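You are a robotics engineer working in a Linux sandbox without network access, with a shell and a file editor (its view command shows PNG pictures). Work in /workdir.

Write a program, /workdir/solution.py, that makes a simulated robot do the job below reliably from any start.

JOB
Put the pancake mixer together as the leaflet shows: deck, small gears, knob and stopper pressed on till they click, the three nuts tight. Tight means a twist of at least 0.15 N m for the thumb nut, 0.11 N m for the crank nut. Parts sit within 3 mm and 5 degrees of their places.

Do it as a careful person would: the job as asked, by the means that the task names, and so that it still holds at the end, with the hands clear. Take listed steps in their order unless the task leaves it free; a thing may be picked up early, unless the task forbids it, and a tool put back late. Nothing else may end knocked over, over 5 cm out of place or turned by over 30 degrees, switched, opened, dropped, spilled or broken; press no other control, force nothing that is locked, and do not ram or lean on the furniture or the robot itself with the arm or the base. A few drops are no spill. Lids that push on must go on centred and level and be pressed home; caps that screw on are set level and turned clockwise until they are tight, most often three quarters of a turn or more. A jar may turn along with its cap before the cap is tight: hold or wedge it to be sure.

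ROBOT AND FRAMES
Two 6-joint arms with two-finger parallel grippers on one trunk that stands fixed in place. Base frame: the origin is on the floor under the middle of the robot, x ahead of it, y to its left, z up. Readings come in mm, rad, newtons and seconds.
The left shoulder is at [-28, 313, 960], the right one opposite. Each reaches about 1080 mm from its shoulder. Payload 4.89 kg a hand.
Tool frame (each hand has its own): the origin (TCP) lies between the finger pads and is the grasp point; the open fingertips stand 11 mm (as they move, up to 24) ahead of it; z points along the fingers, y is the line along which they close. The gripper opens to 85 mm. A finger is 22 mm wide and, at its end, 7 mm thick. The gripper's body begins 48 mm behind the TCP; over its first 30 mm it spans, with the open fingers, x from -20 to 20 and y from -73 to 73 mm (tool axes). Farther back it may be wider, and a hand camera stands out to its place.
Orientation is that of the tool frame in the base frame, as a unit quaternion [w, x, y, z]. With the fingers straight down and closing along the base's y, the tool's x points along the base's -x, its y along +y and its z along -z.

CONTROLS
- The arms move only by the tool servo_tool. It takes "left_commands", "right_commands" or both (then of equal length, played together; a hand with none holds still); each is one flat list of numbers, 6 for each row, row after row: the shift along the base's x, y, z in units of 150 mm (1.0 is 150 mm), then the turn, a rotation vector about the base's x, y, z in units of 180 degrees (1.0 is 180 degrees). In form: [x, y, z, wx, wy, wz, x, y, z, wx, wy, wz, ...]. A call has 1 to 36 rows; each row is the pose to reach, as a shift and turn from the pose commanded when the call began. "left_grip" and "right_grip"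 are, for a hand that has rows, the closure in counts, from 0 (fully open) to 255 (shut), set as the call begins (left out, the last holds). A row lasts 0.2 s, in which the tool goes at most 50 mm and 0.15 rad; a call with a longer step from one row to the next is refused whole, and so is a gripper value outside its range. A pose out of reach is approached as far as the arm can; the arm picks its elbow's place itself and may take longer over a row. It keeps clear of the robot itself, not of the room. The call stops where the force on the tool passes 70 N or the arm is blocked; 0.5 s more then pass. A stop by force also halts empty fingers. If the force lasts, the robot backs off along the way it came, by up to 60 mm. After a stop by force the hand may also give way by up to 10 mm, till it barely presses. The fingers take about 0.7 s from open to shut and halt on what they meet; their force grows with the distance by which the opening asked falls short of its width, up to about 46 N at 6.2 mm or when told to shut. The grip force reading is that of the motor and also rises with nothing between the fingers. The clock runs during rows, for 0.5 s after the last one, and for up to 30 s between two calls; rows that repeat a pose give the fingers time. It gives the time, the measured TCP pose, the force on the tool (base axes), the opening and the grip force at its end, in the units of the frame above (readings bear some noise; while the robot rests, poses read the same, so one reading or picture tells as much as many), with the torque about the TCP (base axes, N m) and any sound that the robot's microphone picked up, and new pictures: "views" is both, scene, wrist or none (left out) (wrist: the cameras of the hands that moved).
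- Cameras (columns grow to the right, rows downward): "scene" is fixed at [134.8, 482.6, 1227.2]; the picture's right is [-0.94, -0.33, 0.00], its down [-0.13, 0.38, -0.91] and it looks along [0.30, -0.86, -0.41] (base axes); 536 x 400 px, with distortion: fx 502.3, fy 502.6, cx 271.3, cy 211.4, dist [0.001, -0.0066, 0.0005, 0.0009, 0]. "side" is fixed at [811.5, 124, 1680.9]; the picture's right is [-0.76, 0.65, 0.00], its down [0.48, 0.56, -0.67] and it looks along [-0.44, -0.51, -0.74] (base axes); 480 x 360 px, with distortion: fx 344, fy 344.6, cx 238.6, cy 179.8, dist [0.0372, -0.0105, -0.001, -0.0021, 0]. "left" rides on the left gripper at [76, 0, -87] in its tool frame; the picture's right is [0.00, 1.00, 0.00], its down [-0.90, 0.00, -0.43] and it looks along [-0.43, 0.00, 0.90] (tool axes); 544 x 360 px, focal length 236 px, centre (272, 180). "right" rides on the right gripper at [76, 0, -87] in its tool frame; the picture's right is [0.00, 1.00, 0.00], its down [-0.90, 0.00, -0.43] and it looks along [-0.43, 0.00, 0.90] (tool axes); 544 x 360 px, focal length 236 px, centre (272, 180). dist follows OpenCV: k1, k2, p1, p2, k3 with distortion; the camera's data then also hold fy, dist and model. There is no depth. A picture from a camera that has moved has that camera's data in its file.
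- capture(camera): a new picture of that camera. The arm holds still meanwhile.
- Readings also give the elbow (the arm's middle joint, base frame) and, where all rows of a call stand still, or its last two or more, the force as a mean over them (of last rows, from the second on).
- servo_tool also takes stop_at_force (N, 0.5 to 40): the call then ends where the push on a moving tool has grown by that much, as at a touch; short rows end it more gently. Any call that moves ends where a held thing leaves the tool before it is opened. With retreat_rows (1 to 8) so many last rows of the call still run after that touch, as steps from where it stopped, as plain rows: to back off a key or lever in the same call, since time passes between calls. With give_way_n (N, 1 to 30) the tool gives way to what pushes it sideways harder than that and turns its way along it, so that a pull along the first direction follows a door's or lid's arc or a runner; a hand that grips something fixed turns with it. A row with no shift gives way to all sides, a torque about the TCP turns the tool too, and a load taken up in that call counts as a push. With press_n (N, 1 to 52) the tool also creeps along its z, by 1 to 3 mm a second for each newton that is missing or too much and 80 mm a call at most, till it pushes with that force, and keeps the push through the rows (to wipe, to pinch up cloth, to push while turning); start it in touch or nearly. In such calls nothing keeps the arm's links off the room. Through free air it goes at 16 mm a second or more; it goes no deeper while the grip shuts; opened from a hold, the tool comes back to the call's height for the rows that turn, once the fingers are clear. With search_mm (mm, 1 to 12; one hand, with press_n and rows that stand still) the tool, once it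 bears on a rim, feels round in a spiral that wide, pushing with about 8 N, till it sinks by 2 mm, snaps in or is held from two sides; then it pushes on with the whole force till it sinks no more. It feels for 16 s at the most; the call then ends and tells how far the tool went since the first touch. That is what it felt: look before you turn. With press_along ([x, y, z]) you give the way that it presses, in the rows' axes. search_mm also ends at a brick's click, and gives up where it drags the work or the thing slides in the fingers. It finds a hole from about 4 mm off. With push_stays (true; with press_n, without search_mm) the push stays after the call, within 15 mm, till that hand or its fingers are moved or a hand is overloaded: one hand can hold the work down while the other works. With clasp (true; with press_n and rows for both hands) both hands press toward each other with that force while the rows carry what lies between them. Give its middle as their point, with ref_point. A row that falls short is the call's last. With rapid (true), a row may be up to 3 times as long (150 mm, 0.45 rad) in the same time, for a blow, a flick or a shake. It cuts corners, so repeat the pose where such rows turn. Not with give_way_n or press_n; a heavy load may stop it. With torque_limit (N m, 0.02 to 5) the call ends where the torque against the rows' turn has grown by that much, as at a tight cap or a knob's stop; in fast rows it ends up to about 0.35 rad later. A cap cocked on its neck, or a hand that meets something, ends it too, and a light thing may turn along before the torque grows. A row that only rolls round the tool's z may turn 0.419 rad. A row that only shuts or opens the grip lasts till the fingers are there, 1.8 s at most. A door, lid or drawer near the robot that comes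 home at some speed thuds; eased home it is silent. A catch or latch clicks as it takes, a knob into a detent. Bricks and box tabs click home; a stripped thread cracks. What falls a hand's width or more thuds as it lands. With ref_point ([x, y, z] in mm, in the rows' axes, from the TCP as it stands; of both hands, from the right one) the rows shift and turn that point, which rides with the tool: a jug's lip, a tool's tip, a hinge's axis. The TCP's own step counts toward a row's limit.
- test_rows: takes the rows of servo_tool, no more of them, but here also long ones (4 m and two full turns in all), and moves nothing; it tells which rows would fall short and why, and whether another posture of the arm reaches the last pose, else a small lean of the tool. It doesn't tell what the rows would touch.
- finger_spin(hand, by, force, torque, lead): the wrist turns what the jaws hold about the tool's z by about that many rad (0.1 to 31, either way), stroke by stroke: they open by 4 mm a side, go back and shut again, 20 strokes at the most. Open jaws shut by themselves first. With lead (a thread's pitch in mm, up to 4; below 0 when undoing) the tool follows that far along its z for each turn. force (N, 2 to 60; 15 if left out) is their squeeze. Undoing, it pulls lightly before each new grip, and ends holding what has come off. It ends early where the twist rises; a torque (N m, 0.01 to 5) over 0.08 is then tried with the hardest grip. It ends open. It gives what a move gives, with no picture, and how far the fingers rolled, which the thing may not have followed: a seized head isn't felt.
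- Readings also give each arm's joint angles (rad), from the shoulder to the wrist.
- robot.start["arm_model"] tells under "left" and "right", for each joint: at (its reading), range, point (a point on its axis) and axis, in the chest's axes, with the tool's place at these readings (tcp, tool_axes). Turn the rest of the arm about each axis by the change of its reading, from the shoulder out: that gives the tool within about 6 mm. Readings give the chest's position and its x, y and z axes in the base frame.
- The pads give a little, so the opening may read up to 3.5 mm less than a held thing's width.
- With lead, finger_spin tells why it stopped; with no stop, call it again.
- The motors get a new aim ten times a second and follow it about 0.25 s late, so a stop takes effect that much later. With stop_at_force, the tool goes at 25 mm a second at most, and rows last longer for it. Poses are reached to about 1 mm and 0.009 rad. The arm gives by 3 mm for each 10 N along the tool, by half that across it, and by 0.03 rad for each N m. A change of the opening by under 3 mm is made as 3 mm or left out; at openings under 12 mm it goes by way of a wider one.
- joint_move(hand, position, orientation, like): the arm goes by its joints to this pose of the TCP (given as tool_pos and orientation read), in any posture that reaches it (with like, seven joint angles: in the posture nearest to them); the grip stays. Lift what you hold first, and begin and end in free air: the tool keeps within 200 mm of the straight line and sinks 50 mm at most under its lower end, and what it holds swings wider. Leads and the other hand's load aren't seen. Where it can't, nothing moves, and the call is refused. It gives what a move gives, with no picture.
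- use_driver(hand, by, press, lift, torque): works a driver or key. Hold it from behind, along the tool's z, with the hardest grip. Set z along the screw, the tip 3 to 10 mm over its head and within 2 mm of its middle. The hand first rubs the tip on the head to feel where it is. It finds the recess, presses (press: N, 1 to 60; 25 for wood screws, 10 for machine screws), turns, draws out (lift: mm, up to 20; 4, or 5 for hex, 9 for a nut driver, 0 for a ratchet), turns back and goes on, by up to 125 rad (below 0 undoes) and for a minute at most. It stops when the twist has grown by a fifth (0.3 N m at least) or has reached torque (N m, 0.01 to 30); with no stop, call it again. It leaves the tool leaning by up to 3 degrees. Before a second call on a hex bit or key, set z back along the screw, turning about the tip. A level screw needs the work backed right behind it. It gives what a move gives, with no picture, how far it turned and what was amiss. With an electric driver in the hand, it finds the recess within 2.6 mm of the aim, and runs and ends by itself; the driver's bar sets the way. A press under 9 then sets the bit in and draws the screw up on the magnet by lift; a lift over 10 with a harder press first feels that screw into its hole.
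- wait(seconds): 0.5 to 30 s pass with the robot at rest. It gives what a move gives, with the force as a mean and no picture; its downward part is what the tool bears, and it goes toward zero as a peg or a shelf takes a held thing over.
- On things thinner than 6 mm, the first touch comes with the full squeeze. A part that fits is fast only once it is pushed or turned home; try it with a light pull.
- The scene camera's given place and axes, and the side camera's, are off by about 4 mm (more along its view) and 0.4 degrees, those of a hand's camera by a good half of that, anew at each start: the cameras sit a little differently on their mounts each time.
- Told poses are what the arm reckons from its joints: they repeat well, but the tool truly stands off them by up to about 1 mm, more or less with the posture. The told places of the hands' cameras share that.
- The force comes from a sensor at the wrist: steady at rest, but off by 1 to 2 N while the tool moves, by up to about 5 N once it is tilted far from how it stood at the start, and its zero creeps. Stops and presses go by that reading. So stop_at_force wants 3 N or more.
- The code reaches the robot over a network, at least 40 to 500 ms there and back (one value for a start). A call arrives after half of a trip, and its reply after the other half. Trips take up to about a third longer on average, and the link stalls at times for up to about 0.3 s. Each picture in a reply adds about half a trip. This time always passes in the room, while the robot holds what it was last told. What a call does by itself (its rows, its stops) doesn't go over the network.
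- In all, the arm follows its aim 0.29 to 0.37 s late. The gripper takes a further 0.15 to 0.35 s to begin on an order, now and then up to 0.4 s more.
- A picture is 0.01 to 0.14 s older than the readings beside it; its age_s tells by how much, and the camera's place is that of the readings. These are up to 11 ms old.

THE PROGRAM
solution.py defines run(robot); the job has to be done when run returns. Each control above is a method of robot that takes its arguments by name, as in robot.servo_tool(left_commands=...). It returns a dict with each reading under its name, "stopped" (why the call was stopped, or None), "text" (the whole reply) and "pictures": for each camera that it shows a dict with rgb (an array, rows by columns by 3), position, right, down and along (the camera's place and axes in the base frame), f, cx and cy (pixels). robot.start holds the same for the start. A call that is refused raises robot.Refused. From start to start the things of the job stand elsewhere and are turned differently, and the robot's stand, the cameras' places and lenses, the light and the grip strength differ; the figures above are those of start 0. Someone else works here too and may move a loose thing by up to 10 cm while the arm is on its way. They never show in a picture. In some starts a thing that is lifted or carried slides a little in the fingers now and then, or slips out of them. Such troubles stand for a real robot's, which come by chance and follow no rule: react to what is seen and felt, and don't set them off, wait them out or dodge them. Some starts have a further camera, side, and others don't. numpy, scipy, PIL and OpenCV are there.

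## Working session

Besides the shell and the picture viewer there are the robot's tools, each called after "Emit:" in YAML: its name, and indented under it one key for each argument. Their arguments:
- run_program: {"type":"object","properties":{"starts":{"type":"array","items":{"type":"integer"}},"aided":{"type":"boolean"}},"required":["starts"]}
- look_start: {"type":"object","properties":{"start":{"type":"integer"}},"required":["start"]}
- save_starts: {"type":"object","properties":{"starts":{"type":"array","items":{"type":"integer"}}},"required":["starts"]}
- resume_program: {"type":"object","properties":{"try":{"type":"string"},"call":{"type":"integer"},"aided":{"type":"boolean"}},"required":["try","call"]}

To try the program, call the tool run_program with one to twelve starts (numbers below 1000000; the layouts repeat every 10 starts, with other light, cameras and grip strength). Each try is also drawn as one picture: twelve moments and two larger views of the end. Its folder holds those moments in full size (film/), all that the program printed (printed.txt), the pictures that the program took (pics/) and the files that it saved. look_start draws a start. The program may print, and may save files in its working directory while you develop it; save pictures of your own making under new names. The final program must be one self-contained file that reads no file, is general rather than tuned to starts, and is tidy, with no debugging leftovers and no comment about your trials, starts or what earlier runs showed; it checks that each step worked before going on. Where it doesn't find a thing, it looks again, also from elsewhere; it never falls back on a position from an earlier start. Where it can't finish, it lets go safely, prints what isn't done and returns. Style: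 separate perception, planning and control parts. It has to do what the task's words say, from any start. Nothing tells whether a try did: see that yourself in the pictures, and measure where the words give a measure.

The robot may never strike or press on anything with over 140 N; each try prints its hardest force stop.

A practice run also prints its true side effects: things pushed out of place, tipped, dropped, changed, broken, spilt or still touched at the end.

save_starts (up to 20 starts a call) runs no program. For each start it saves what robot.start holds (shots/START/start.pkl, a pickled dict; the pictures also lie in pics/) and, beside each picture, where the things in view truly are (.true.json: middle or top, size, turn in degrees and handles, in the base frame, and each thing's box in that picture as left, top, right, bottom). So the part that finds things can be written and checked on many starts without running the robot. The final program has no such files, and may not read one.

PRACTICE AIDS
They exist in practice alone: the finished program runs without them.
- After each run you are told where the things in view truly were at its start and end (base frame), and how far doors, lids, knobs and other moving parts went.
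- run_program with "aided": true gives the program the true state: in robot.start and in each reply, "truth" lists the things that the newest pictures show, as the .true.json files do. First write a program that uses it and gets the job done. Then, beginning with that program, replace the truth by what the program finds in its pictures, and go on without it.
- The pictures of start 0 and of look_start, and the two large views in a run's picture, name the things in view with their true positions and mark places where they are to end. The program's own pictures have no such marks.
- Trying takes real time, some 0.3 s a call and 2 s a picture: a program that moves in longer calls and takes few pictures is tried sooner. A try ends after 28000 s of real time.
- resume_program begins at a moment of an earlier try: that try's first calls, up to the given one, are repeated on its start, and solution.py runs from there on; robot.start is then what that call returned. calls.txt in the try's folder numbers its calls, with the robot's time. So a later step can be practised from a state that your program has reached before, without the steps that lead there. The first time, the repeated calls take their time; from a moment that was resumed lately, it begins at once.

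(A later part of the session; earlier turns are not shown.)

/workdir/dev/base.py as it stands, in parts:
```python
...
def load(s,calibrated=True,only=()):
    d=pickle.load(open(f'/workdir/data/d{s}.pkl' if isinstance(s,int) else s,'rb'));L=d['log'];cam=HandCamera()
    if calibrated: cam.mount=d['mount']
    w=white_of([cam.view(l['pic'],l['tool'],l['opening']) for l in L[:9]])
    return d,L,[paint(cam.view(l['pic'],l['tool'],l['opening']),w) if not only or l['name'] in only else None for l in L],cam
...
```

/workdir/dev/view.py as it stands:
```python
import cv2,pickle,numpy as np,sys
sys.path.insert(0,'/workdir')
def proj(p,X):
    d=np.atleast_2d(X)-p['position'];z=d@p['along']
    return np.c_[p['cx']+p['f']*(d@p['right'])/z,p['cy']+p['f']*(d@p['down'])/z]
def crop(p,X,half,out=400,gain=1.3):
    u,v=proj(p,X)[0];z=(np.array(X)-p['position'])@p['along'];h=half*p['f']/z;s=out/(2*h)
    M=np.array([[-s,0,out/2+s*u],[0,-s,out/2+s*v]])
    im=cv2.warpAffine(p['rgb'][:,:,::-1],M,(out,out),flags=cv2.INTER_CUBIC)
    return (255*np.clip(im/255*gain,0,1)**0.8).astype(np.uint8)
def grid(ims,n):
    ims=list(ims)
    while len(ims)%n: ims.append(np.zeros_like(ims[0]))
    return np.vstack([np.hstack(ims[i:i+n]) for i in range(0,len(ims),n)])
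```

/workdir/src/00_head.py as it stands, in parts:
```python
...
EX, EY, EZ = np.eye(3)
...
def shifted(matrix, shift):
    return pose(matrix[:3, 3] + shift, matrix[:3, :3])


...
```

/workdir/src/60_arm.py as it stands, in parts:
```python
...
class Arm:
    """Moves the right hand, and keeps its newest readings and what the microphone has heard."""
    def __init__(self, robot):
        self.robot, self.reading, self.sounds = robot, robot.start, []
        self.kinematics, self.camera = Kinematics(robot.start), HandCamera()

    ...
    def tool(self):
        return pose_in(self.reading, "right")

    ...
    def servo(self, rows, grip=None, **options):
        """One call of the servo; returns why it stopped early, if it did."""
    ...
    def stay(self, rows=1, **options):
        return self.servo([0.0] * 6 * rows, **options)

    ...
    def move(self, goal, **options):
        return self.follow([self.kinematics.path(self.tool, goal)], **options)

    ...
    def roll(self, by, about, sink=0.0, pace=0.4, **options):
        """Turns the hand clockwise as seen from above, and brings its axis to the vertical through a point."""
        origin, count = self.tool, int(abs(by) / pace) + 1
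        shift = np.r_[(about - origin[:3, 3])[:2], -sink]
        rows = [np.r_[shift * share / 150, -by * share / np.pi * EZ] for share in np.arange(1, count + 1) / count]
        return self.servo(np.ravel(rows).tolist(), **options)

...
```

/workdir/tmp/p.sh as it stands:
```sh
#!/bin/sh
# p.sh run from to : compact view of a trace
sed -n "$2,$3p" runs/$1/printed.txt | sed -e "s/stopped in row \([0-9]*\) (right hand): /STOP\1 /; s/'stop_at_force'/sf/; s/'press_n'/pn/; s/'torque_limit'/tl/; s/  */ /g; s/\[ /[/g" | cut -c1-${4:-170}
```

```bash
cd /workdir; tmp/p.sh 016_start38 284 330 | grep -v "in hand" | head -50; echo; tmp/p.sh 016_start31 1 215 | grep -v "in hand\|lower_into\|assembly True\|is in place\|take {}\|CHECK.*True" | cut -c1-150 | awk '/ at /{n++; if(n>3)next} !/ at /{n=0} {print}'
```

```text
[1173 #548] on seat True thumb nut [453.8 -425.7 882.5] tilt 2.9 yaw 29.1 | true +1.2 -0.3 +0.5 tilt 0 yaw 36 q 0.56 in deck [70.9 -5.8 37.3] -88.0
[1173 #548] CHECK thumb nut True
The thumb nut is in place.
[1190 #554] inspect True thumb nut [593.6 -894.6 756.7] tilt 0.0 yaw 0.0 | true +0.4 -0.4 +0.3 tilt 0 yaw -169 merits [99.5]
[1190 #554] take thumb nut band 0 pitch 0 off 0 depth 5.5 open 38 goal [514.8 -553.2 875.9] tilt 0
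[1204 #559] take {} [593.6 -894.6 776.7] roll -0.13 F [0.6 0.4 0. ] tq 0.020 op 24.3 
[1210 #563] assembly True 4 moved [0.22, 1.0] -0.12 q 0.27 true -0.3 -1.8 -1.8 tilt 0 yaw 113
[1214 #565] assembly False 5 moved [0.0, 0.0] 0.00 q 0.18 true -0.3 -1.8 -1.8 tilt 0 yaw 113
Trying again: the mixer is no longer where it was seen.
[1220 #569] SLID 0.8 thumb nut [593.7 -895.1 797.7] tilt 1.1 yaw -0.1 | true +0.3 -0.9 +1.3 tilt 0 yaw -170
[1226 #572] put_down {sf: 5.0} [593.2 -893.9 776.9] roll -0.14 F [0.5 0.5 0.4] tq 0.000 op 24.3 STOP8 the for 
[1245 #580] assembly True 3 moved [-0.04, 1.43] 0.18 q 0.16 true -0.2 -3.2 -5.3 tilt 0 yaw 113
[1261 #586] inspect True thumb nut [593.9 -894.6 756.7] tilt 0.0 yaw 0.0 | true +0.1 -0.4 +0.3 tilt 0 yaw -169 merits [103.6]
[1261 #586] take thumb nut band 0 pitch 0 off 0 depth 5.5 open 38 goal [514.3 -571.7 880.7] tilt 0
[1273 #591] take {} [593.9 -894.5 777.1] roll -0.12 F [0.5 0.5 -0.3] tq 0.020 op 24.3 
[1279 #595] assembly False 4 moved [0.0, 0.0] 0.00 q 0.15 true -0.2 -3.2 -5.3 tilt 0 yaw 113
Trying again: the mixer is no longer where it was seen.
[1291 #602] put_down {sf: 5.0} [594.1 -894.3 777. ] roll -0.12 F [0.1 0.4 -0.5] tq 0.010 op 24.3 STOP8 the for 
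[1310 #610] assembly False 3 moved [0.0, 0.0] 0.00 q 0.16 true -0.2 -3.2 -5.3 tilt 0 yaw 113
[1350 #625] assembly False 3 moved [0.0, 0.0] 0.00 q 0.07 true +2.4 -0.1 -17.8 tilt 0 yaw 113
Traceback (most recent call last):
 File "solution.py", line 2214, in run
 try: j.run()
 ~~~~~^^
 File "solution.py", line 2142, in run
 self.do(step)
 ~~~~~~~^^^^^^
 File "solution.py", line 2128, in do
 if self.advance(step):
 ~~~~~~~~~~~~^^^^^^
 File "solution.py", line 2113, in advance
 self.view_seat(step)
 ~~~~~~~~~~~~~~^^^^^^
 File "solution.py", line 2008, in view_seat
 views = self.lookout.view_assembly(focus)
 File "solution.py", line 2171, in g
 try: r=f(self,*a,**k)
 ~^^^^^^^^^^^^^

[121 #50] stock [('deck', 0), ('cover', 0), ('large gear', 0), ('crank arm', 0), ('beater', 0), ('beater', 0), ('knob', 80), ('stopper', 0), ('small g
[188 #62] inspect True deck [510. -129.2 785.2] tilt 0.0 yaw 60.6 | true -0.0 +0.2 -0.2 tilt 0 yaw 61 merits [113.1]
[188 #62] take deck band 0 pitch 0 off 0 depth 15.0 open 26 goal [467.5 -538.9 837.5] tilt 0
[214 #71] SLID 41.6 deck [467.6 -539. 892.1] tilt 0.7 yaw 60.3 | true -0.6 +0.0 +0.9 tilt 0 yaw 61
Trying again: the deck has slid in the fingers.
[224 #75] SLID 2.4 deck [510.2 -129.2 825.5] tilt 0.8 yaw 60.2 | true -0.2 +0.2 +0.5 tilt 1 yaw 60
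[231 #78] put_down {sf: 5.0} [509.9 -128.7 831.4] roll 0.57 F [0.2 0. 0.7] tq 0.000 op 11.5 STOP8 the for 
[253 #86] inspect True deck [509.9 -128.8 785.2] tilt 0.0 yaw 61.1 | true +0.1 -0.2 -0.2 tilt 0 yaw 61 merits [113.6]
[253 #86] take deck band 0 pitch 0 off 0 depth 15.0 open 26 goal [467.5 -538.9 837.5] tilt 0
[289 #99] at [0.4 0.1 1.2]
[291 #100] press_home {pn: 15} [468.4 -539.1 877.3] roll -0.34 F [-1.5 1.1 13.3] tq 0.010 op 11.5 
[293 #101] press_home {pn: 30} [468.5 -539.2 877.2] roll -0.34 F [-4.5 2.7 26.6] tq 0.020 op 11.5 
[295 #102] press_home {pn: 45} [468.3 -539.2 874.3] roll -0.34 F [-6.4 4. 38.3] tq -0.050 op 11.5 heard: snap
[295 #102] lowered [0.5 -0. -1.9]
[321 #111] on seat True deck [467.5 -538.9 874. ] tilt 0.1 yaw 60.3 | true +0.5 -0.1 +0.0 tilt 0 yaw 60 q 0.61 in deck [-0. 0. 0.] 0.0
[339 #117] inspect True stopper [496.6 -278.9 760.2] tilt 0.0 yaw 0.1 | true +0.4 -0.1 -0.2 tilt 0 yaw -133 merits [123.3]
[339 #117] take stopper band 0 pitch 0 off 0 depth 5.5 open 30 goal [519.7 -568.7 842.5] tilt 0
[369 #128] SLID 1.0 stopper [520.4 -568.5 866. ] tilt 0.1 yaw -29.8 | true -0.4 -0.5 +2.0 tilt 0 yaw -163
[373 #130] at [-0.2 0.5 0.5]
[376 #131] press_home {pn: 15} [519.7 -568.5 879.7] roll -0.07 F [-1. 0.9 14.6] tq 0.010 op 16.1 
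[378 #132] press_home {pn: 30} [519.6 -568.9 878.5] roll -0.07 F [-4.6 2.5 29.3] tq 0.020 op 16.1 heard: snap
[378 #132] lowered [0.3 -0.3 -1. ]
[398 #140] on seat True stopper [519.7 -568.9 853.2] tilt 0.8 yaw -29.7 | true +0.3 -0.1 +1.8 tilt 0 yaw -163 q 0.71 in deck [-0.2 -60. 4.3] -90.0
[416 #146] inspect True beater [529.4 -794.6 801.7] tilt 0.0 yaw 0.0 | true -0.4 -0.4 +0.3 tilt 0 yaw -90 merits [104.7]
[416 #146] take beater band 0 pitch 0 off 0 depth 4.5 open 24 goal [488.5 -502.7 762.4] tilt 0
[439 #155] SLID 1.2 beater [488.1 -503.2 987.2] tilt 1.2 yaw 75.2 | true +0.9 +0.2 -0.2 tilt 1 yaw -15
[445 #157] SLID 0.8 beater [488.7 -502.6 908.5] tilt 0.5 yaw 75.2 | true +0.3 +0.6 +0.5 tilt 1 yaw -15
[455 #160] at [-1.1 -0.2 -0.6]
[458 #161] press_home {pn: 8} [487.4 -502.8 882.5] roll -1.03 F [-1.2 0.5 7.9] tq 0.010 op 9.9 
[458 #161] lowered [-1.1 -0.5 -0.6]
[480 #169] on seat True beater [488.1 -503. 815.2] tilt 1.0 yaw 75.3 | true -0.1 +0.0 -0.2 tilt 0 yaw -15 q 0.67 in deck [41.1 -0.8 -75.2] 15.0
[498 #175] inspect True beater [336.5 -727.5 801.7] tilt 0.0 yaw -0.0 | true -0.5 -0.5 +0.3 tilt 0 yaw -97 merits [99.6]
[498 #175] take beater band 0 pitch 0 off 0 depth 4.5 open 24 goal [446.8 -575.4 762.4] tilt 0
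[518 #184] SLID 1.2 beater [446.1 -575.1 985.3] tilt 0.5 yaw -29.6 | true -0.1 +0.1 -0.3 tilt 1 yaw -123
[536 #189] at [-0.3 -0.7 -0.4]
[538 #190] press_home {pn: 8} [446.6 -575. 884.3] roll 0.86 F [-1.2 1.4 8.6] tq 0.000 op 9.7 
[538 #190] lowered [-0.3 -0.7 -0.4]
[560 #198] on seat True beater [446.6 -575.6 815.7] tilt 0.7 yaw -29.8 | true +0.4 +0.6 -0.7 tilt 0 yaw -123 q 0.61 in deck [-42.6 -0.4 -74.7] -90.0
[579 #204] inspect True small gear [422.6 -298.2 754.8] tilt 0.0 yaw -1.3 | true +1.4 +0.2 +0.2 tilt 0 yaw 149 merits [104.8]
[579 #204] take small gear band 0 pitch 0 off 0 depth 4.5 open 37 goal [488.3 -502.5 857.9] tilt 0
[617 #217] at [-0.2 0.1 1. ]
[619 #218] press_home {pn: 15} [488.6 -502.2 884.6] roll -1.04 F [-2.5 1.1 15.3] tq 0.000 op 22.8 
[621 #219] press_home {pn: 30} [488.3 -502.2 883.6] roll -1.04 F [-5.9 3. 30.7] tq -0.010 op 22.8 heard: snap
[621 #219] lowered [-0.3 -0. -0.3]
[643 #227] on seat True small gear [488.2 -502.8 863.7] tilt 0.2 yaw 31.0 | true +0.8 -0.2 +0.3 tilt 0 yaw -179 q 0.71 in deck [42.3 -0. 20.2] -29.0
[661 #233] inspect True small gear [354.6 -177. 754.8] tilt 0.0 yaw 20.8 | true +1.4 +0.0 +0.2 tilt 0 yaw -99 merits [110.9]
[661 #233] take small gear band 0 pitch 0 off 0 depth 4.5 open 37 goal [446.7 -575.3 857.9] tilt 0
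Trying again: the fingers did not get hold of the small gear.
[734 #256] inspect True small gear [448.7 -153.3 754.8] tilt 0.0 yaw 20.4 | true +1.3 +0.3 +0.2 tilt 0 yaw -100 merits [-65.2 102.5 105.6]
[734 #256] take small gear band 0 pitch 0 off 0 depth 4.5 open 37 goal [446.7 -575.3 857.9] tilt 0
[762 #265] SLID 2.7 small gear [446.4 -576.3 940.1] tilt 1.5 yaw -84.0 | true -0.4 +0.3 +2.9 tilt 0 yaw 127
[772 #269] at [-0.2 -0.4 5.7]
[774 #270] press_home {pn: 15} [446.8 -575.1 883.5] roll 0.96 F [-1.5 -1.3 13. ] tq -0.010 op 22.8 
[777 #271] press_home {pn: 30} [446.7 -575.3 882.3] roll 0.96 F [-4.4 0.1 31.1] tq -0.010 op 22.8 heard: snap
[777 #271] lowered [-0. -0.9 -2.4]
[800 #279] on seat True small gear [447. -574.3 863.5] tilt 0.2 yaw -89.6 | true +0.0 -0.7 +0.5 tilt 0 yaw 120 q 0.71 in deck [-41.5 -0.2 20. ] -149.8
[819 #285] inspect True large gear [322. -330.2 773.7] tilt 0.0 yaw -0.6 | true +0.0 +0.2 +0.3 tilt 0 yaw -145 merits [117.6]
[819 #285] take large gear band 0 pitch 0 off 4 depth 7.0 open 36 goal [489.6 -283.4 751.7] tilt 0
[851 #297] put_down {sf: 5.0} [493.1 -283.5 795.6] roll -0.01 F [0.6 0.9 0.8] tq -0.010 op 21.6 STOP10 the fo 
[873 #305] inspect True large gear [489.2 -283.3 773.7] tilt 0.0 yaw 3.1 | true -0.2 -0.7 +0.3 tilt 0 yaw -129 merits [117.7]
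[873 #305] take large gear band 0 pitch 0 off 0 depth 8.0 open 36 goal [467.4 -539.1 849.9] tilt 0
[913 #319] at [0.3 0. -0.1]
[915 #320] press_home {pn: 8} [467.8 -538.9 895.4] roll 0.70 F [-0.8 1.9 8. ] tq -0.030 op 21.6 
[915 #320] lowered [0.2 -0. -0.1]
[936 #329] on seat True large gear [467.7 -539.3 874.7] tilt 0.2 yaw -74.8 | true +0.3 +0.3 +0.3 tilt 0 yaw 153 q 0.67 in deck [-0. -0.4 12.3] -134.9
[955 #335] inspect True cover [356.4 -874.5 766.9] tilt 0.0 yaw 103.2 | true -0.4 -0.5 +0.1 tilt 0 yaw -77 merits [131.7]
[955 #335] take cover band 0 pitch 0 off 0 depth 5.5 open 48 goal [467.5 -539.1 849.9] tilt 0
[991 #349] at [0.1 0.1 -0.1]
[993 #350] press_home {pn: 8} [467.8 -539. 898.9] roll 0.70 F [0.3 0.3 4.5] tq -0.070 op 32.9 
[993 #350] lowered [0.3 -0.2 -0.1]
[1017 #358] on seat True cover [468.1 -538.8 867.7] tilt 0.2 yaw 60.1 | true -0.1 -0.2 +0.3 tilt 0 yaw -120 q 0.65 in deck [0.1 -0.3 12.1] -0.3
[1035 #364] inspect True thumb nut [382.3 -685.9 756.7] tilt 0.0 yaw -0.0 | true -0.3 -0.1 +0.3 tilt 0 yaw 97 merits [115.3]
[1035 #364] take thumb nut band 0 pitch 0 off 0 depth 5.5 open 38 goal [502.3 -477.9 875.1] tilt 0
[1062 #373] SLID 1.0 thumb nut [503.3 -478.1 943.9] tilt 1.1 yaw 45.5 | true -0.3 +0.1 +1.1 tilt 0 yaw 142
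[1072 #377] at [0.2 0.1 5.5]
[1072 #377] lowered [0.2 0.1 5.5]
[1078 #380] screw {} [502.5 -477.6 908.8] roll -2.80 F [0.3 -0.2 0.4] tq -0.030 op 23.9 
[1084 #381] screw {tl: 0.07, pn: 4} [502.7 -477.6 907.7] roll 2.81 F [0. 1.4 3.3] tq 0.000 op 23.9 
[1097 #385] screw {tl: 0.07} [502.6 -477.5 905.4] roll 2.80 F [1.8 3.2 0.4] tq 0.000 op 23.9 
[1110 #389] screw {tl: 0.07} [503. -477. 904.8] roll 2.80 F [3.5 3. 0.1] tq 0.000 op 24.4 
[1124 #393] screw {tl: 0.07} [502.9 -477.4 903.9] roll 2.79 F [2.8 3.4 1.6] tq -0.010 op 24.4 
[1138 #397] screw {tl: 0.07} [502.5 -477.6 903.3] roll 2.79 F [2. 3.2 0.2] tq 0.000 op 24.4 
[1150 #401] screw {tl: 0.07} [502.5 -477.8 902.1] roll 2.80 F [2.1 3.2 -0.4] tq 0.010 op 24.4 
[1162 #405] screw {tl: 0.07} [502.5 -478.4 901.6] roll 1.39 F [-0.5 -1.8 0.1] tq -0.020 op 23.2 STOP12 the to 
[1169 #408] screw {} [503.2 -477.3 901.8] roll -2.81 F [0.8 1.5 0.5] tq -0.060 op 24.4 
[1170 #409] screw {pn: 12} [503.1 -477.3 901.8] roll -2.71 F [1.6 3.9 14.5] tq 0.060 op 24.4 
[1172 #410] screw {pn: 12} [503. -477.3 901.8] roll -2.60 F [2.1 4.3 12.7] tq 0.130 op 24.4 
[1173 #411] screw {pn: 12} [502.9 -477.4 901.7] roll -2.50 F [5.7 6.8 13.2] tq 0.150 op 24.4 
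[1175 #412] screw {pn: 12} [502.8 -477.5 901.7] roll -2.39 F [7.2 6.5 9.9] tq 0.250 op 24.4 
[1176 #413] screw {pn: 12} [502.7 -477.6 901.7] roll -2.29 F [6.2 6.7 12.2] tq 0.330 op 24.4 
[1198 #421] on seat True thumb nut [502.7 -476.7 882.6] tilt 1.6 yaw 45.6 | true +0.3 -0.3 +0.4 tilt 0 yaw 120 q 0.65 in deck [70.2 -0.4 37.2] -15.0
[1217 #427] inspect True thumb nut [556. -703.7 756.7] tilt 0.0 yaw 0.0 | true +0.0 -0.3 +0.3 tilt 0 yaw -6 merits [101.2]
[1217 #427] take thumb nut band 0 pitch 0 off 0 depth 5.5 open 38 goal [433.5 -598.5 875.1] tilt 0
[1251 #440] at [0.1 0.2 9.5]
[1256 #443] at [-0.6 -0.3 9.3]
[1261 #446] at [-0. -0.2 9.5]
[1276 #455] lowered [-0.6 0.1 6.4]
[1282 #458] screw {} [433.1 -598.3 909.9] roll -2.80 F [-1.2 -0.9 0.4] tq 0.010 op 23.7 
[1287 #459] screw {tl: 0.07, pn: 4} [432.2 -598.3 909.2] roll 2.80 F [-2.8 -3.3 2.9] tq 0.010 op 23.2 
[1299 #463] screw {tl: 0.07} [432.9 -598.8 907.2] roll 2.80 F [-2.1 -1.7 0.5] tq 0.010 op 23.7 
[1312 #467] screw {tl: 0.07} [431.5 -599.4 906.2] roll 2.80 F [-1.7 -3.2 2.8] tq 0.010 op 23.7 
[1325 #471] screw {tl: 0.07} [432.5 -599. 906.1] roll 2.80 F [-4.1 -4.3 4.2] tq -0.010 op 23.2 
[1339 #475] screw {tl: 0.07} [432.2 -597.9 904.3] roll 2.79 F [-2.6 -3.1 1.2] tq -0.010 op 23.7 
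```

```bash
cd /workdir; tmp/p.sh 016_start38 261 284 | grep -v "in hand" | cut -c1-110; cat > tmp/a.py <<'E'
import pickle,numpy as np,sys,cv2
np.set_printoptions(precision=1,suppress=True,linewidth=200)
L=pickle.load(open('runs/'+sys.argv[1]+'/log.pkl','rb'))['log'];ims=[]
for l in L:
    if int(sys.argv[2])<=l['n']<=int(sys.argv[3]):
        print(l['n'],l['name'],l['tool'][:3,3],l['opening'],[(u['centre'],u['yaw'],u['tilt']) for u in l['truth'] or [] if u['name']==sys.argv[4]])
        im=cv2.imdecode(l['png'],1)[...,::-1].copy();cv2.putText(im,str(l['n']),(5,20),0,.6,(0,0,255),2);ims.append(im)
ims=ims[:6]
while len(ims)%3: ims.append(ims[0]*0)
cv2.imwrite('tmp/a.png',np.vstack([np.hstack(ims[i:i+3]) for i in range(0,len(ims),3)]))
E
python3 tmp/a.py 016_start37 203 215 'small gear'; sed -n 204,212p runs/016_start37/calls.txt
```

```text
[1129 #519] screw {pn: 12} [448.3 -421.2 902.7] roll -2.04 F [-9.5 5.2 15.1] tq 0.090 op 23.9 
[1130 #520] screw {pn: 12} [448.5 -421.1 902.6] roll -1.93 F [-10.2 8.1 14. ] tq 0.070 op 23.9 
[1132 #521] screw {pn: 12} [448.4 -421. 902.6] roll -1.82 F [-9.1 8.9 14. ] tq 0.070 op 23.9 
[1133 #522] screw {pn: 12} [449.8 -421.8 902.2] roll -1.72 F [-3. 11.1 9.7] tq 0.060 op 23.9 
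[1134 #523] screw {pn: 12} [449.2 -421.8 902.2] roll -1.61 F [-2.6 11.6 12.8] tq 0.080 op 23.9 
[1135 #524] screw {pn: 12} [448.5 -422.2 902. ] roll -1.50 F [-1.3 8.8 12.9] tq 0.070 op 23.6 
[1136 #525] screw {pn: 12} [447.6 -421.8 902. ] roll -1.38 F [-2.2 8.4 13.3] tq 0.080 op 23.6 
[1138 #526] screw {pn: 12} [447.2 -421.5 901.9] roll -1.28 F [-6.8 10.6 14.5] tq 0.120 op 23.6 
[1139 #527] screw {pn: 12} [448. -421.9 901.8] roll -1.17 F [-7.9 8.7 12.8] tq 0.100 op 23.2 
[1140 #528] screw {pn: 12} [449.2 -422.2 901.8] roll -1.06 F [-4.5 10.2 11.3] tq 0.090 op 23.2 
[1141 #529] screw {pn: 12} [448.8 -421.7 901.7] roll -0.95 F [-3.4 7.8 10. ] tq 0.100 op 23.2 
[1142 #530] screw {pn: 12} [448.8 -421. 901.7] roll -0.84 F [-6.1 11.4 13.5] tq 0.120 op 23.2 
[1144 #531] screw {pn: 12} [448.8 -421.5 901.6] roll -0.73 F [-4.4 13.9 13.4] tq 0.130 op 23.2 
[1145 #532] screw {pn: 12} [448.1 -422.1 901.4] roll -0.62 F [-4.9 13. 14.6] tq 0.120 op 23.2 
[1146 #533] screw {pn: 12} [447.9 -421.4 901.6] roll -0.51 F [-4.8 11.9 13.5] tq 0.100 op 23.2 
[1147 #534] screw {pn: 12} [448.2 -422.4 901.6] roll -0.39 F [-3.6 11.3 10.9] tq 0.060 op 23.2 
[1148 #535] screw {pn: 12} [449.2 -422. 901.7] roll -0.28 F [-2.9 11.9 10.3] tq 0.100 op 23.2 
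[1150 #536] screw {pn: 12} [449. -421.6 901.7] roll -0.16 F [-1.9 12.5 12.7] tq 0.100 op 23.2 
[1151 #537] screw {pn: 12} [448.5 -421.2 901.7] roll -0.06 F [-2.6 12.5 14.1] tq 0.090 op 23.2 
[1152 #538] screw {pn: 12} [448.1 -421.7 901.6] roll 0.05 F [-1.9 12.8 11.7] tq 0.160 op 23.2 
[1153 #539] screw {pn: 12} [450. -422.7 901.4] roll 0.17 F [3.2 12.5 11.5] tq 0.190 op 23.2 
[1155 #540] screw {pn: 12} [449.5 -422.5 901.6] roll 0.27 F [6.4 10.1 11.4] tq 0.330 op 23.2 
[1173 #548] assembly True 3 moved [-1.68, -6.14] -1.70 q 0.19 true -0.1 -0.8 -0.7 tilt 0 yaw 113
[1173 #548] on seat True thumb nut [453.8 -425.7 882.5] tilt 2.9 yaw 29.1 | true +1.2 -0.3 +0.5 tilt 0 yaw 36 
203 view_assembly [ 399.2 -492.1  958.5] 85.2 [([309.0, -192.0, 751.0], 0.0, 36), ([433.0, -499.0, 864.0], 45.0, 0)]
205 inspect [ 304.7 -203.1  821.1] 85.2 [([309.0, -192.0, 751.0], 0.0, 36), ([433.0, -499.0, 864.0], 45.0, 0)]
207 inspect [ 318.1 -185.   819.8] 85.2 [([309.0, -192.0, 751.0], 0.0, 36), ([433.0, -499.0, 864.0], 45.0, 0)]
209 inspect [ 319.1 -201.2  820.2] 85.2 [([687.0, -241.0, 6.0], 83.0, 0), ([433.0, -499.0, 864.0], 45.0, 0)]
211 inspect [ 328.7 -195.3  897.1] 85.2 [([687.0, -241.0, 6.0], 83.0, 0), ([433.0, -499.0, 864.0], 45.0, 0)]
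213 inspect [ 291.3 -199.3  897.2] 85.2 [([687.0, -241.0, 6.0], 83.0, 0), ([433.0, -499.0, 864.0], 45.0, 0)]
215 locate [ 202.4 -135.3  938.7] 85.2 [([687.0, -241.0, 6.0], 83.0, 0), ([433.0, -499.0, 864.0], 45.0, 0)]
204 535.9 s servo_tool
205 541.3 s servo_tool
206 542.6 s servo_tool
207 549.7 s servo_tool
208 550.8 s servo_tool
209 554.5 s servo_tool
210 555.6 s servo_tool
211 558.4 s servo_tool
212 559.5 s servo_tool
```

View /workdir/tmp/a.png

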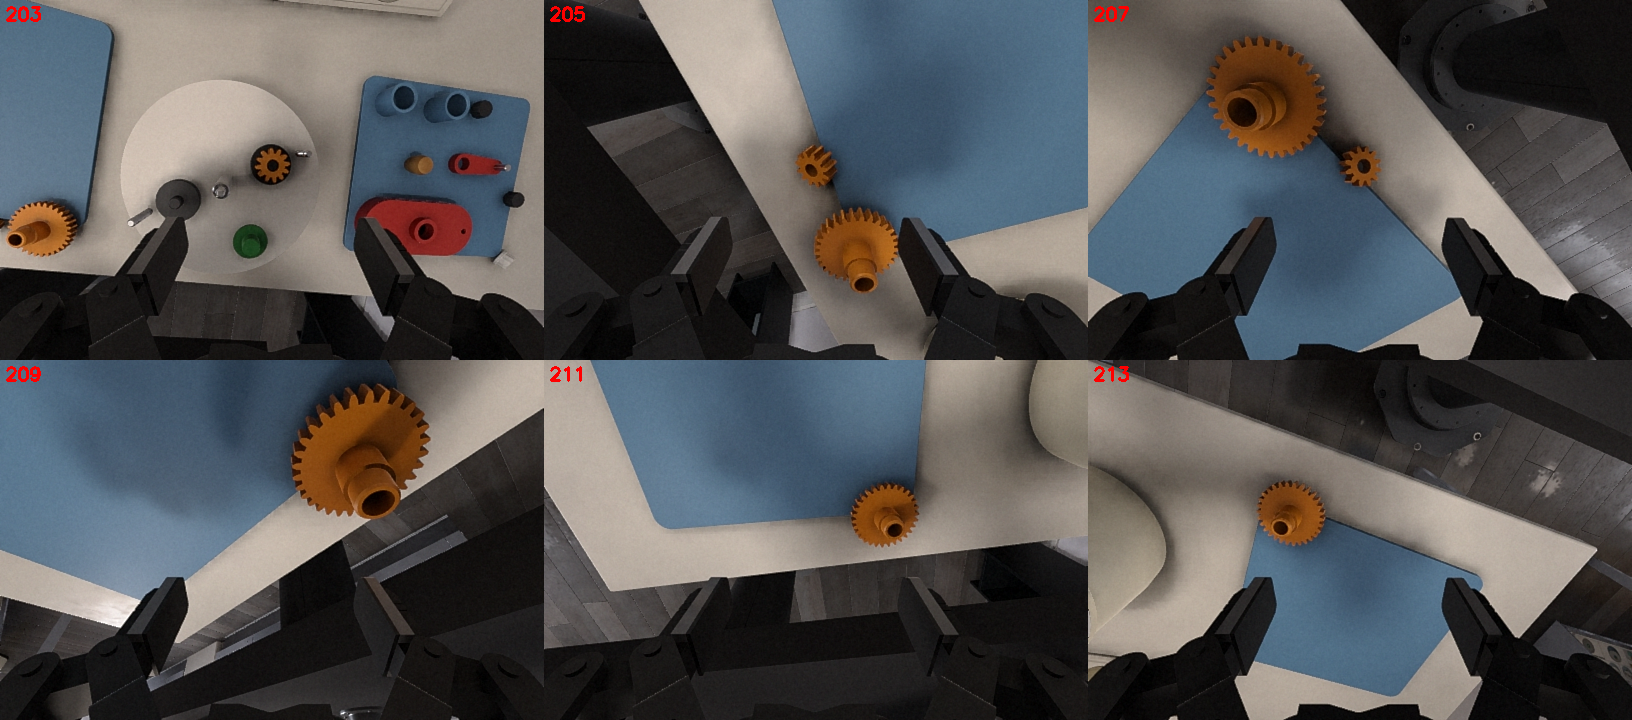

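```bash
cd /workdir; cat src/00_head.py src/40_kin.py > tmp/mini.py; sed -n '/^def pose_in/,$p' src/60_arm.py | sed 's/, HandCamera()/, None/' >> tmp/mini.py; cat >> tmp/mini.py <<'E'
import pickle,os
np.set_printoptions(precision=2,suppress=True,linewidth=200)
def mk(robot):
    st=pickle.load(open('/workdir/runs/016_start38/log.pkl','rb'))['start']
    if 'arm_model' not in robot.start: robot.start['arm_model']=st['arm_model']
    return Arm(robot)
def show(a,tag,r=None): print(tag,a.tool[:3,3],'roll %.2f'%a.kinematics.roll(a.tool),a.force,'tq',a.twist,a.opening,(r or '')[:30],a.sounds[-1:])
E
cp tmp/mini.py solution.py; cat >> solution.py <<'E'
def run(robot):
    a=mk(robot);show(a,'start')
    for f in (6,10,15,15):
        r=a.stay(5,press_n=f);show(a,f,r)
    a.move(shifted(a.tool,20*EZ));show(a,'up')
    for i in range(5): a.stay(1);show(a,'stay')
    for i in range(4): a.servo([0,0,0,0,0,.03]);show(a,'roll')
    for i in range(4): a.servo([0,0,.01*(-1)**i,0,0,0]);show(a,'z')
E
sed -n 250,252p runs/016_start38/calls.txt
```

```text
250 601.1 s servo_tool
251 603.5 s servo_tool
252 604.7 s servo_tool
```

Emit:
resume_program:
  try: "016_start38"
  call: 251
  aided: true

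```text
start 38: the program ran to its end; ended at 625 s after 18 calls; force stops 0; side effects: mixer pinion1 is still touched; picture: runs/017_start38/film.png
truly, at the start (base frame, mm): mixer bowl middle [484.0, -484.0, 792.0], turned 97.0 degrees; wire beater middle [599.0, -692.0, 802.0], turned -97.0 degrees; wire beater middle [489.0, -844.0, 802.0], turned -86.0 degrees; large gear wheel middle [424.0, -290.0, 774.0], turned 160.0 degrees; gear cover middle [425.0, -733.0, 767.0], turned -97.0 degrees; crank arm middle [511.0, -913.0, 763.0], turned 167.0 degrees; gear deck middle [532.0, -111.0, 785.0], turned -159.0 degrees; small gear middle [496.0, -280.0, 755.0], turned 100.0 degrees; small gear middle [335.0, -142.0, 746.0], turned 38.0 degrees; thumb nut middle [512.0, -771.0, 757.0], turned 26.0 degrees; thumb nut middle [594.0, -895.0, 757.0], turned -169.0 degrees; crank nut middle [366.0, -891.0, 757.0], turned -163.0 degrees; crank knob middle [544.0, -822.0, 764.0], turned 25.0 degrees; filler stopper middle [593.0, -342.0, 756.0], turned -177.0 degrees; plastic board middle [483.0, -191.0, 744.0], turned -93.0 degrees; plastic board middle [498.0, -781.0, 762.0], turned -97.0 degrees
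truly, at the end (base frame, mm): mixer bowl middle [484.0, -483.0, 792.0], turned 97.0 degrees; wire beater middle [464.0, -447.0, 815.0], turned -82.0 degrees; wire beater middle [505.0, -520.0, 815.0], turned -57.0 degrees; large gear wheel middle [424.0, -290.0, 774.0], turned 160.0 degrees; gear cover middle [425.0, -733.0, 767.0], turned -97.0 degrees; crank arm middle [511.0, -913.0, 763.0], turned 167.0 degrees; gear deck middle [484.0, -483.0, 874.0], turned 120.0 degrees; small gear middle [464.0, -447.0, 864.0], turned 30.0 degrees; small gear middle [505.0, -520.0, 879.0], turned -9.0 degrees; thumb nut middle [512.0, -771.0, 757.0], turned 26.0 degrees; thumb nut middle [594.0, -895.0, 757.0], turned -169.0 degrees; crank nut middle [366.0, -891.0, 757.0], turned -163.0 degrees; crank knob middle [544.0, -822.0, 764.0], turned 25.0 degrees; filler stopper middle [536.0, -454.0, 855.0], turned -84.0 degrees; plastic board middle [498.0, -781.0, 762.0], turned -97.0 degrees; leaflet middle [800.0, -448.0, 873.0], turned -86.0 degrees
start [ 504.  -519.1  892.8] roll 0.28 [0.4 0.1 0.2] tq 0.01 22.0  []
6 [ 504.6 -519.9  885.1] roll 0.28 [-0.9  1.1  6.9] tq 0.03 22.0  []
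10 [ 504.6 -519.9  885.1] roll 0.28 [-2.   1.8 10. ] tq 0.02 22.0  []
15 [ 504.6 -520.   885. ] roll 0.28 [-2.6  1.9 13.1] tq 0.02 22.0  []
15 [ 504.7 -520.   884.9] roll 0.28 [-3.2  2.3 15.5] tq 0.02 22.0  []
up [ 504.5 -519.8  899.6] roll 0.28 [ 0.   0.5 -0.9] tq 0.0 22.0  []
stay [ 504.4 -519.8  899.6] roll 0.28 [ 0.4  0.5 -1.1] tq 0.0 22.0  []
stay [ 504.4 -519.8  899.6] roll 0.28 [ 0.3  0.6 -0.7] tq 0.0 22.0  []
stay [ 504.4 -519.8  899.6] roll 0.28 [ 0.   0.4 -0.8] tq 0.01 22.0  []
stay [ 504.4 -519.8  899.6] roll 0.28 [-0.1  0.3 -0.7] tq -0.01 22.0  []
stay [ 504.4 -519.8  899.6] roll 0.28 [ 0.   0.3 -0.7] tq 0.0 22.0  []
roll [ 504.4 -519.8  899.5] roll 0.18 [ 0.1  0.4 -0.8] tq -0.03 22.0  []
roll [ 504.4 -519.8  899.5] roll 0.08 [ 0.3  0.6 -0.3] tq -0.01 22.0  []
roll [ 504.4 -519.8  899.5] roll -0.01 [ 0.   1.  -0.3] tq -0.01 22.0  []
roll [ 504.4 -519.8  899.5] roll -0.10 [-0.2  0.7 -1. ] tq -0.02 22.0  []
z [ 504.3 -519.9  900.5] roll -0.10 [ 0.   0.7 -0.7] tq -0.02 22.0  []
z [ 504.3 -519.8  899.5] roll -0.10 [-0.1  0.8 -0.7] tq -0.02 22.0  []
z [ 504.4 -520.   900.4] roll -0.10 [ 0.3  0.4 -0.3] tq 0.01 22.0  []
z [ 504.6 -519.9  899.4] roll -0.10 [ 0.4  1.  -0.6] tq 0.0 22.0  []
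```

```bash
cd /workdir; cat runs/017_start38/printed.txt
```

```text
start [ 504.  -519.1  892.8] roll 0.28 [0.4 0.1 0.2] tq 0.01 22.0  []
6 [ 504.6 -519.9  885.1] roll 0.28 [-0.9  1.1  6.9] tq 0.03 22.0  []
10 [ 504.6 -519.9  885.1] roll 0.28 [-2.   1.8 10. ] tq 0.02 22.0  []
15 [ 504.6 -520.   885. ] roll 0.28 [-2.6  1.9 13.1] tq 0.02 22.0  []
15 [ 504.7 -520.   884.9] roll 0.28 [-3.2  2.3 15.5] tq 0.02 22.0  []
up [ 504.5 -519.8  899.6] roll 0.28 [ 0.   0.5 -0.9] tq 0.0 22.0  []
stay [ 504.4 -519.8  899.6] roll 0.28 [ 0.4  0.5 -1.1] tq 0.0 22.0  []
stay [ 504.4 -519.8  899.6] roll 0.28 [ 0.3  0.6 -0.7] tq 0.0 22.0  []
stay [ 504.4 -519.8  899.6] roll 0.28 [ 0.   0.4 -0.8] tq 0.01 22.0  []
stay [ 504.4 -519.8  899.6] roll 0.28 [-0.1  0.3 -0.7] tq -0.01 22.0  []
stay [ 504.4 -519.8  899.6] roll 0.28 [ 0.   0.3 -0.7] tq 0.0 22.0  []
roll [ 504.4 -519.8  899.5] roll 0.18 [ 0.1  0.4 -0.8] tq -0.03 22.0  []
roll [ 504.4 -519.8  899.5] roll 0.08 [ 0.3  0.6 -0.3] tq -0.01 22.0  []
roll [ 504.4 -519.8  899.5] roll -0.01 [ 0.   1.  -0.3] tq -0.01 22.0  []
roll [ 504.4 -519.8  899.5] roll -0.10 [-0.2  0.7 -1. ] tq -0.02 22.0  []
z [ 504.3 -519.9  900.5] roll -0.10 [ 0.   0.7 -0.7] tq -0.02 22.0  []
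z [ 504.3 -519.8  899.5] roll -0.10 [-0.1  0.8 -0.7] tq -0.02 22.0  []
z [ 504.4 -520.   900.4] roll -0.10 [ 0.3  0.4 -0.3] tq 0.01 22.0  []
z [ 504.6 -519.9  899.4] roll -0.10 [ 0.4  1.  -0.6] tq 0.0 22.0  []
```

```bash
cd /workdir; cat src/28_recognise.py; sed -n '/^def find_bowl/,/^def /p' src/26_room.py; grep -n "def edge_quality" -A14 src/2[046]*.py; cat dev/base.py
```

```text
# ======================================================================================
# Perception: finding the parts
# ======================================================================================


def silhouette(lens, hulls, placed, size):
    mask = np.zeros(size, np.uint8)
    for hull in hulls:
        corners = np.clip(lens.project(apply(placed, hull)), -2000, 2000)
        cv2.fillConvexPoly(mask, cv2.convexHull(np.int32(np.round(8 * corners))), 1, shift=3)
    return mask


def covered_by(things, view, margin=2):
    """The pixels of a view that these things fill."""
    mask = np.zeros(view.free.shape, np.uint8)
    for thing in things:
        if view.depth(thing.place) > 30:
            mask |= silhouette(view, thing.shape.hulls, thing.pose, mask.shape)
    return cv2.dilate(mask, np.ones((2 * margin + 1,) * 2)).astype(np.float32)


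def evidence(kind, view, known):
    """For each pixel: 1 where it has the kind's colour, -1 where it has not, 0 where that tells nothing."""
    layer = view.layers[kind.colour]
    rivals = [thing for thing in known if thing.kind is not BOARD and thing.kind.colour in LOOK_ALIKES[kind.colour]]
    signed = 2 * layer - 1
    if kind.colour == "pale":
        boards = [thing for thing in known if thing.kind is BOARD]
        on_blue = cv2.erode(covered_by(boards, view, 0), np.ones((5, 5)))
        signed = np.minimum(signed, on_blue)
        if kind is CRANK_NUT:
            rims = covered_by(boards, view) - on_blue
            busy = cv2.morphologyEx(view.layers["edges"] * (1 - rims), cv2.MORPH_CLOSE, np.ones((7, 7)))
            signed = np.where(on_blue > 0, signed, np.minimum(2 * layer - 1, 1.2 * busy - 0.2))
    doubt = np.max([covered_by(rivals, view)] + [view.layers[name] for name in BACKDROPS.get(kind.colour, ())], axis=0)
    return np.minimum(signed, 1 - 1.2 * doubt) * view.free


BACKDROPS = {"dark": ("room",), "pale": ("room", "leaflet")}
LOOK_ALIKES = {"red": ("red",), "green": (), "orange": ("orange", "tan"), "tan": ("orange", "cream"),
               "dark": ("dark", "pale", "red", "orange"), "pale": ("pale", "dark", "blue", "cream", "red", "orange", "tan", "green")}


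def likely_places(kind, views, known, sheet, allowed, floors, count):
    """The places where the views agree best on the kind's colour."""
    layers = [np.maximum(evidence(kind, view, known), 0) for view in views]
    core, radius = kind.shape.core[2], kind.shape.core_radius
    heights = [floor - TABLE + h for floor in floors for h in ((core, 15) if core > 40 else (core,))]
    responses = []
    for height in heights:
        agreed = sheet.mean(views, layers, height) ** 2
        if kind is DECK:
            responses.append(0.3 * sheet.disc_mean(agreed, radius) + sheet.circles(views, 87, height + 6, 4))
        else:
            responses.append(sheet.disc_mean(agreed, 0.7 * radius) - 0.5 * sheet.disc_mean(agreed, 2 * radius))
    response, levels = np.max(responses, 0) * allowed, np.argmax(responses, 0)
    cells, places = sheet.everywhere(), []
    while len(places) < count and response.max() > 0.04:
        row, column = np.unravel_index(response.argmax(), response.shape)
        places.append(sheet.points((column, row), heights[levels[row, column]]))
        response[np.linalg.norm(cells[..., :2] - places[-1][:2], axis=-1) < 1.3 * radius] = 0
    return places


class Window(Lens):
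    """The evidence of one view around a place, on a scale that suits the part."""
    SIZE = 96

    def __init__(self, kind, view, place, known):
        scale = self.SIZE / (3 * kind.shape.core_radius + 36) * view.depth(place) / view.focal
        shift = self.SIZE / 2 - scale * view.project(place)
        super().__init__(view.camera, view.focal * scale, view.centre * scale + shift)
        self.evidence = cv2.warpAffine(evidence(kind, view, known), np.c_[scale * np.eye(2), shift], (self.SIZE,) * 2)

    def outline(self, thing):
        return silhouette(self, thing.shape.tinted, thing.pose, self.evidence.shape)


def stances(kind):
    """The orientations from which a search for the part's pose begins."""
    period = kind.shape.period
    yaws = np.arange(0, period - 0.01, rad(15)) if period > 1 else [0.0]
    for lean in rad(kind.leans):
        count = max(1, int(round((36 if kind is BEATER else 20) * np.sin(lean))))
        for bearing, yaw in itertools.product(np.arange(count) * 2 * np.pi / count, yaws):
            yield turn(heading(bearing) * lean) @ turn(EZ * yaw)


def meeting_point(lenses, pixels, near):
    """Where the rays through one pixel of each lens meet."""
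    system, pull = 0.01 * np.eye(3), 0.01 * near
    for lens, pixel in zip(lenses, pixels):
        across = np.eye(3) - np.outer(*[lens.rays(pixel)] * 2)
        system, pull = system + across, pull + across @ lens.eye
    return np.linalg.solve(system, pull)


def centroid(mask, otherwise):
    moments = cv2.moments(np.float32(mask))
    return np.array([moments["m10"], moments["m01"]]) / moments["m00"] if moments["m00"] > 3 else otherwise


def colour_match(thing, windows):
    """How well the thing's outline covers its colour: 1 at best, and less if that colour runs on around it."""
    inside = around = area = 0.0
    for window in windows:
        mask = window.outline(thing)
        inside += np.sum(window.evidence * mask)
        around += np.sum(np.maximum(window.evidence, 0) * (cv2.dilate(mask, np.ones((13, 13))) - mask))
        area += mask.sum()
    return (inside - 0.7 * around) / max(area, 1)


def slide_onto_colour(thing, windows):
    """Shifts the thing, and turns it on the spot, for as long as its outline takes in more of its colour."""
    def score(placed):
        return sum(np.sum(window.evidence * window.outline(Thing(thing.kind, placed))) for window in windows)

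    shape, placed = thing.shape, thing.pose
    best = score(placed)
    for size in (0.12, 0.05):
        for nudge in size * np.diag([shape.core_radius] * 3 + [1] * 3)[[0, 1, 2] + [5] * int(shape.period > 1)]:
            for twist in (nudge, -nudge):
                while (found := score(moved := twisted(placed, apply(placed, shape.core), twist))) > best + 1:
                    best, placed = found, moved
    return Thing(thing.kind, placed)


def outline_guesses(kind, windows, place, count):
    """The few poses, each turned differently, whose outlines suit the windows best."""
    for _ in range(4):
        blobs = []
        for window in windows:
            disc = np.zeros(window.evidence.shape, np.float32)
            reach = 1.15 * kind.shape.core_radius * window.focal / window.depth(place)
            cv2.circle(disc, tuple(np.int32(np.round(window.project(place)))), int(reach), 1, -1)
            blobs.append(centroid(np.maximum(window.evidence, 0) * disc, window.project(place)))
        place = meeting_point(windows, blobs, place)
    guesses = []
    for rotation in stances(kind):
        thing = Thing(kind, pose(place - rotation @ kind.shape.core, rotation))
        errors = [blob - centroid(window.outline(thing), blob) for window, blob in zip(windows, blobs)]
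        middle = meeting_point(windows, [window.project(place) + e for window, e in zip(windows, errors)], place)
        thing.pose = shifted(thing.pose, middle - place)
        guesses.append((sum(np.sum(window.evidence * window.outline(thing)) for window in windows), thing))
    ranked = [thing for _, thing in sorted(guesses, key=lambda guess: -guess[0])]
    upright = [thing for thing in ranked if tilt_of(thing.pose) < 0.01]
    return [slide_onto_colour(thing, windows) for thing in dict.fromkeys(upright[:2] + ranked[:count])]


def levelled(thing, height):
    """The thing set upright, with its underside at the height."""
    rotation = swing(thing.pose[:3, 2], EZ) @ thing.pose[:3, :3]
    return Thing(thing.kind, pose(np.r_[(thing.place - rotation @ thing.shape.core)[:2], height], rotation))


def laid_down(beater, known):
    """The beater resting on its collar and on the end of its cage, whose wires show too poorly to tell its tilt."""
    along, collar = unit(beater.pose[:3, 2] * (1, 1, 0)), apply(beater.pose, (0, 0, 90.5))
    ends = np.array([collar, collar - 82 * along]) * (1, 1, 0) + (TABLE + 4) * EZ
    on_board = np.any([board.distance(ends) < 0 for board in known if board.kind is BOARD], axis=0)
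    ends[:, 2] = np.where(on_board, BOARD_TOP, TABLE) + (17.9, 12.8)
    rotation = swing(EZ, ends[0] - ends[1])
    return Thing(BEATER, pose(ends[0] - rotation @ (0, 0, 90.5), rotation))


def with_best_phase(thing, views, others, **how):
    """Refines a gear from several turns of its teeth, and any other part as it is."""
    turns = np.arange(3) * thing.shape.period / 3 if 0 < thing.shape.period < 1 else [0.0]
    fits = [refine(Thing(thing.kind, thing.pose @ level((0, 0, 0), yaw)), views, others, **how) for yaw in turns]
    return max(fits, key=lambda fit: edge_quality(fit, views, others)) if len(fits) > 1 else fits[0]


def gap_below(thing, known):
    """How far the thing floats above whatever could carry it; negative if it is sunk into something."""
    skin = apply(thing.pose, thing.shape.skin)
    carriers = [other for other in known if other.kind is BOARD or other.fitted and other.kind is not BOWL]
    return min([skin[:, 2].min() - TABLE] + [other.distance(skin).min() for other in carriers])


def views_of(place, views, known, count):
    """The nearest views that show a place."""
    point = np.reshape(place, (1, 3))
    clear = [view for view in views if view.shows(point)[0] and view.depth(place) > 50
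             and not any(other.hides(point, view.eye)[0] for other in known if other.kind is not BOARD)]
    return sorted(clear, key=lambda view: np.linalg.norm(view.eye - place) ** 2 / view.depth(place))[:count]


def recognise(kind, place, views, known, floors):
    """The best pose of such a part near the place, and a merit that is about 1 or more for a true find."""
    views = views_of(place, views, known, 4)
    if len(views) < 2:
        return None, -np.inf
    windows = [Window(kind, view, place, known) for view in views]
    others = [other for other in known if other.kind is not BOARD and other.distance(place) < 90]
    if kind is DECK:
        round_ones = [refine(Thing(kind, level(place - kind.shape.core, yaw)), views, reaches=(8, 5)) for yaw in (0, 2, 4)]
        start = max(round_ones, key=lambda thing: edge_quality(thing, views))
        turned = [Thing(kind, start.pose @ level((0, 0, 0), yaw)) for yaw in rad(np.arange(0, 360, 4))]
        guesses = sorted(turned, key=lambda thing: -edge_quality(thing, views[:2]))[:4]
    else:
        guesses = outline_guesses(kind, windows, place, 40 if kind.shape.radius < 20 else 12)
    fits = [with_best_phase(guess, views, others, reaches=(4, 3, 2)) for guess in guesses]
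    merits = [edge_quality(fit, views, others) + colour_match(fit, windows) * 0.6
              - 0.03 * max(0, abs(gap_below(fit, known)) - 2.5) for fit in fits]
    for fit in [fits[index] for index in np.argsort(merits)[-3:]]:
        resting = [levelled(fit, floor) for floor in floors if tilt_of(fit.pose) < rad(12)]
        resting += [laid_down(fit, known)] if kind is BEATER and abs(fit.pose[2, 2]) < 0.3 else []
        for guess in (guess for guess in resting if abs(guess.place[2] - fit.place[2]) < 4.5):
            fits.append(with_best_phase(guess, views, others, reaches=(3, 2), prior=UPRIGHT))
            merits.append(edge_quality(fits[-1], views, others) + colour_match(fits[-1], windows) * 0.6 + 0.1)
    best = fits[np.argmax(merits)]
    if kind is SMALL_GEAR and tilt_of(best.pose) > np.pi / 2:
        best.pose = best.pose @ pose((0, 0, kind.shape.height), turn(EX * np.pi))
    return best, max(merits)


def is_missing(thing, views, known):
    """Whether views that would show the thing show hardly any of its colour there."""
    windows = [Window(thing.kind, view, thing.place, known) for view in views_of(thing.place, views, known, 3)]
    shown = [np.sum(window.evidence * mask) / max(mask.sum(), 1) for window in windows for mask in [window.outline(thing)]]
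    return bool(shown) and shown[-1] < -0.45
def find_bowl(views, boards):
    sheet = top_view(4, np.mean([board.place for board in boards], axis=0), (300, 300))
    cream = sheet.mean(views, [view.layers["cream"] for view in views], 70)
    place, response = sheet.peak(sheet.circles(views, 85, 105, 4) * (0.3 + sheet.disc_mean(cream, 75)))
    return refine(Thing(BOWL, level(place)), views, reaches=(6, 4, 2), prior=UPRIGHT)


def find_cups(views, boards):
src/26_room.py:13:def edge_quality(thing, views, others=()):
src/26_room.py-14-    """How well the thing's edges show in the views, from 0 to 1."""
src/26_room.py-15-    edges = [(view, *visible_edges(thing, view, others)) for view in views]
src/26_room.py-16-    weights = [edge_terms(thing.pose, *entry, 2)[2] for entry in edges if len(entry[1])]
src/26_room.py-17-    return np.concatenate(weights + [np.zeros(8)]).mean()
src/26_room.py-18-
src/26_room.py-19-
src/26_room.py-20-def find_boards(views):
src/26_room.py-21-    """The two blue boards."""
src/26_room.py-22-    sheet, boards = top_view(3), []
src/26_room.py-23-    blue = sheet.mean(views, [view.layers["blue"] for view in views], 9)
src/26_room.py-24-    joined = cv2.morphologyEx(np.uint8(blue > 0.5), cv2.MORPH_OPEN, np.ones((3, 3)))
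src/26_room.py-25-    _, labels, stats, _ = cv2.connectedComponentsWithStats(cv2.dilate(joined, np.ones((15, 15))))
src/26_room.py-26-    for label in 1 + np.argsort(-stats[1:, cv2.CC_STAT_AREA])[:4]:
src/26_room.py-27-        middle, size, turned = cv2.minAreaRect(cv2.findNonZero(np.uint8(labels == label) * joined))
import sys,pickle,glob,time;sys.path.insert(0,'/workdir/dev')
import view as V
for f in sorted(glob.glob('/workdir/src/*.py')): exec(compile(open(f).read(),f,'exec'))
np.set_printoptions(precision=2,suppress=True,linewidth=170)
NAMES={'mixer bowl':BOWL,'gear deck':DECK,'filler stopper':STOPPER,'wire beater':BEATER,'small gear':SMALL_GEAR,'large gear wheel':LARGE_GEAR,'gear cover':COVER,'thumb nut':THUMB_NUT,'crank arm':CRANK,'crank nut':CRANK_NUT,'crank knob':KNOB}
def load(s,calibrated=True,only=()):
    d=pickle.load(open(f'/workdir/data/d{s}.pkl' if isinstance(s,int) else s,'rb'));L=d['log'];cam=HandCamera()
    if calibrated: cam.mount=d['mount']
    w=white_of([cam.view(l['pic'],l['tool'],l['opening']) for l in L[:9]])
    return d,L,[paint(cam.view(l['pic'],l['tool'],l['opening']),w) if not only or l['name'] in only else None for l in L],cam
def draw(things,v,c,half,out=330,img=None):
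    u=v.project(c);s=out/(2*half*v.focal/v.depth(c))
    src=v.image[:,:,::-1]/(v.floor*4.6) if img is None else np.dstack([img]*3)
    im=cv2.warpAffine(src,np.array([[s,0,out/2-s*u[0]],[0,s,out/2-s*u[1]]]),(out,out),flags=cv2.INTER_CUBIC)
    im=(255*np.clip(im,0,1)**.7).astype(np.uint8)
    for t in things:
        p=visible_edges(t,v)[0]
        for q in (v.project(apply(t.pose,p)) if len(p) else []): cv2.circle(im,tuple(np.int32(np.clip(((q-u)*s+out/2)*8,-1e6,1e6))),7,(0,255,255),-1,cv2.LINE_AA,3)
    return im
```

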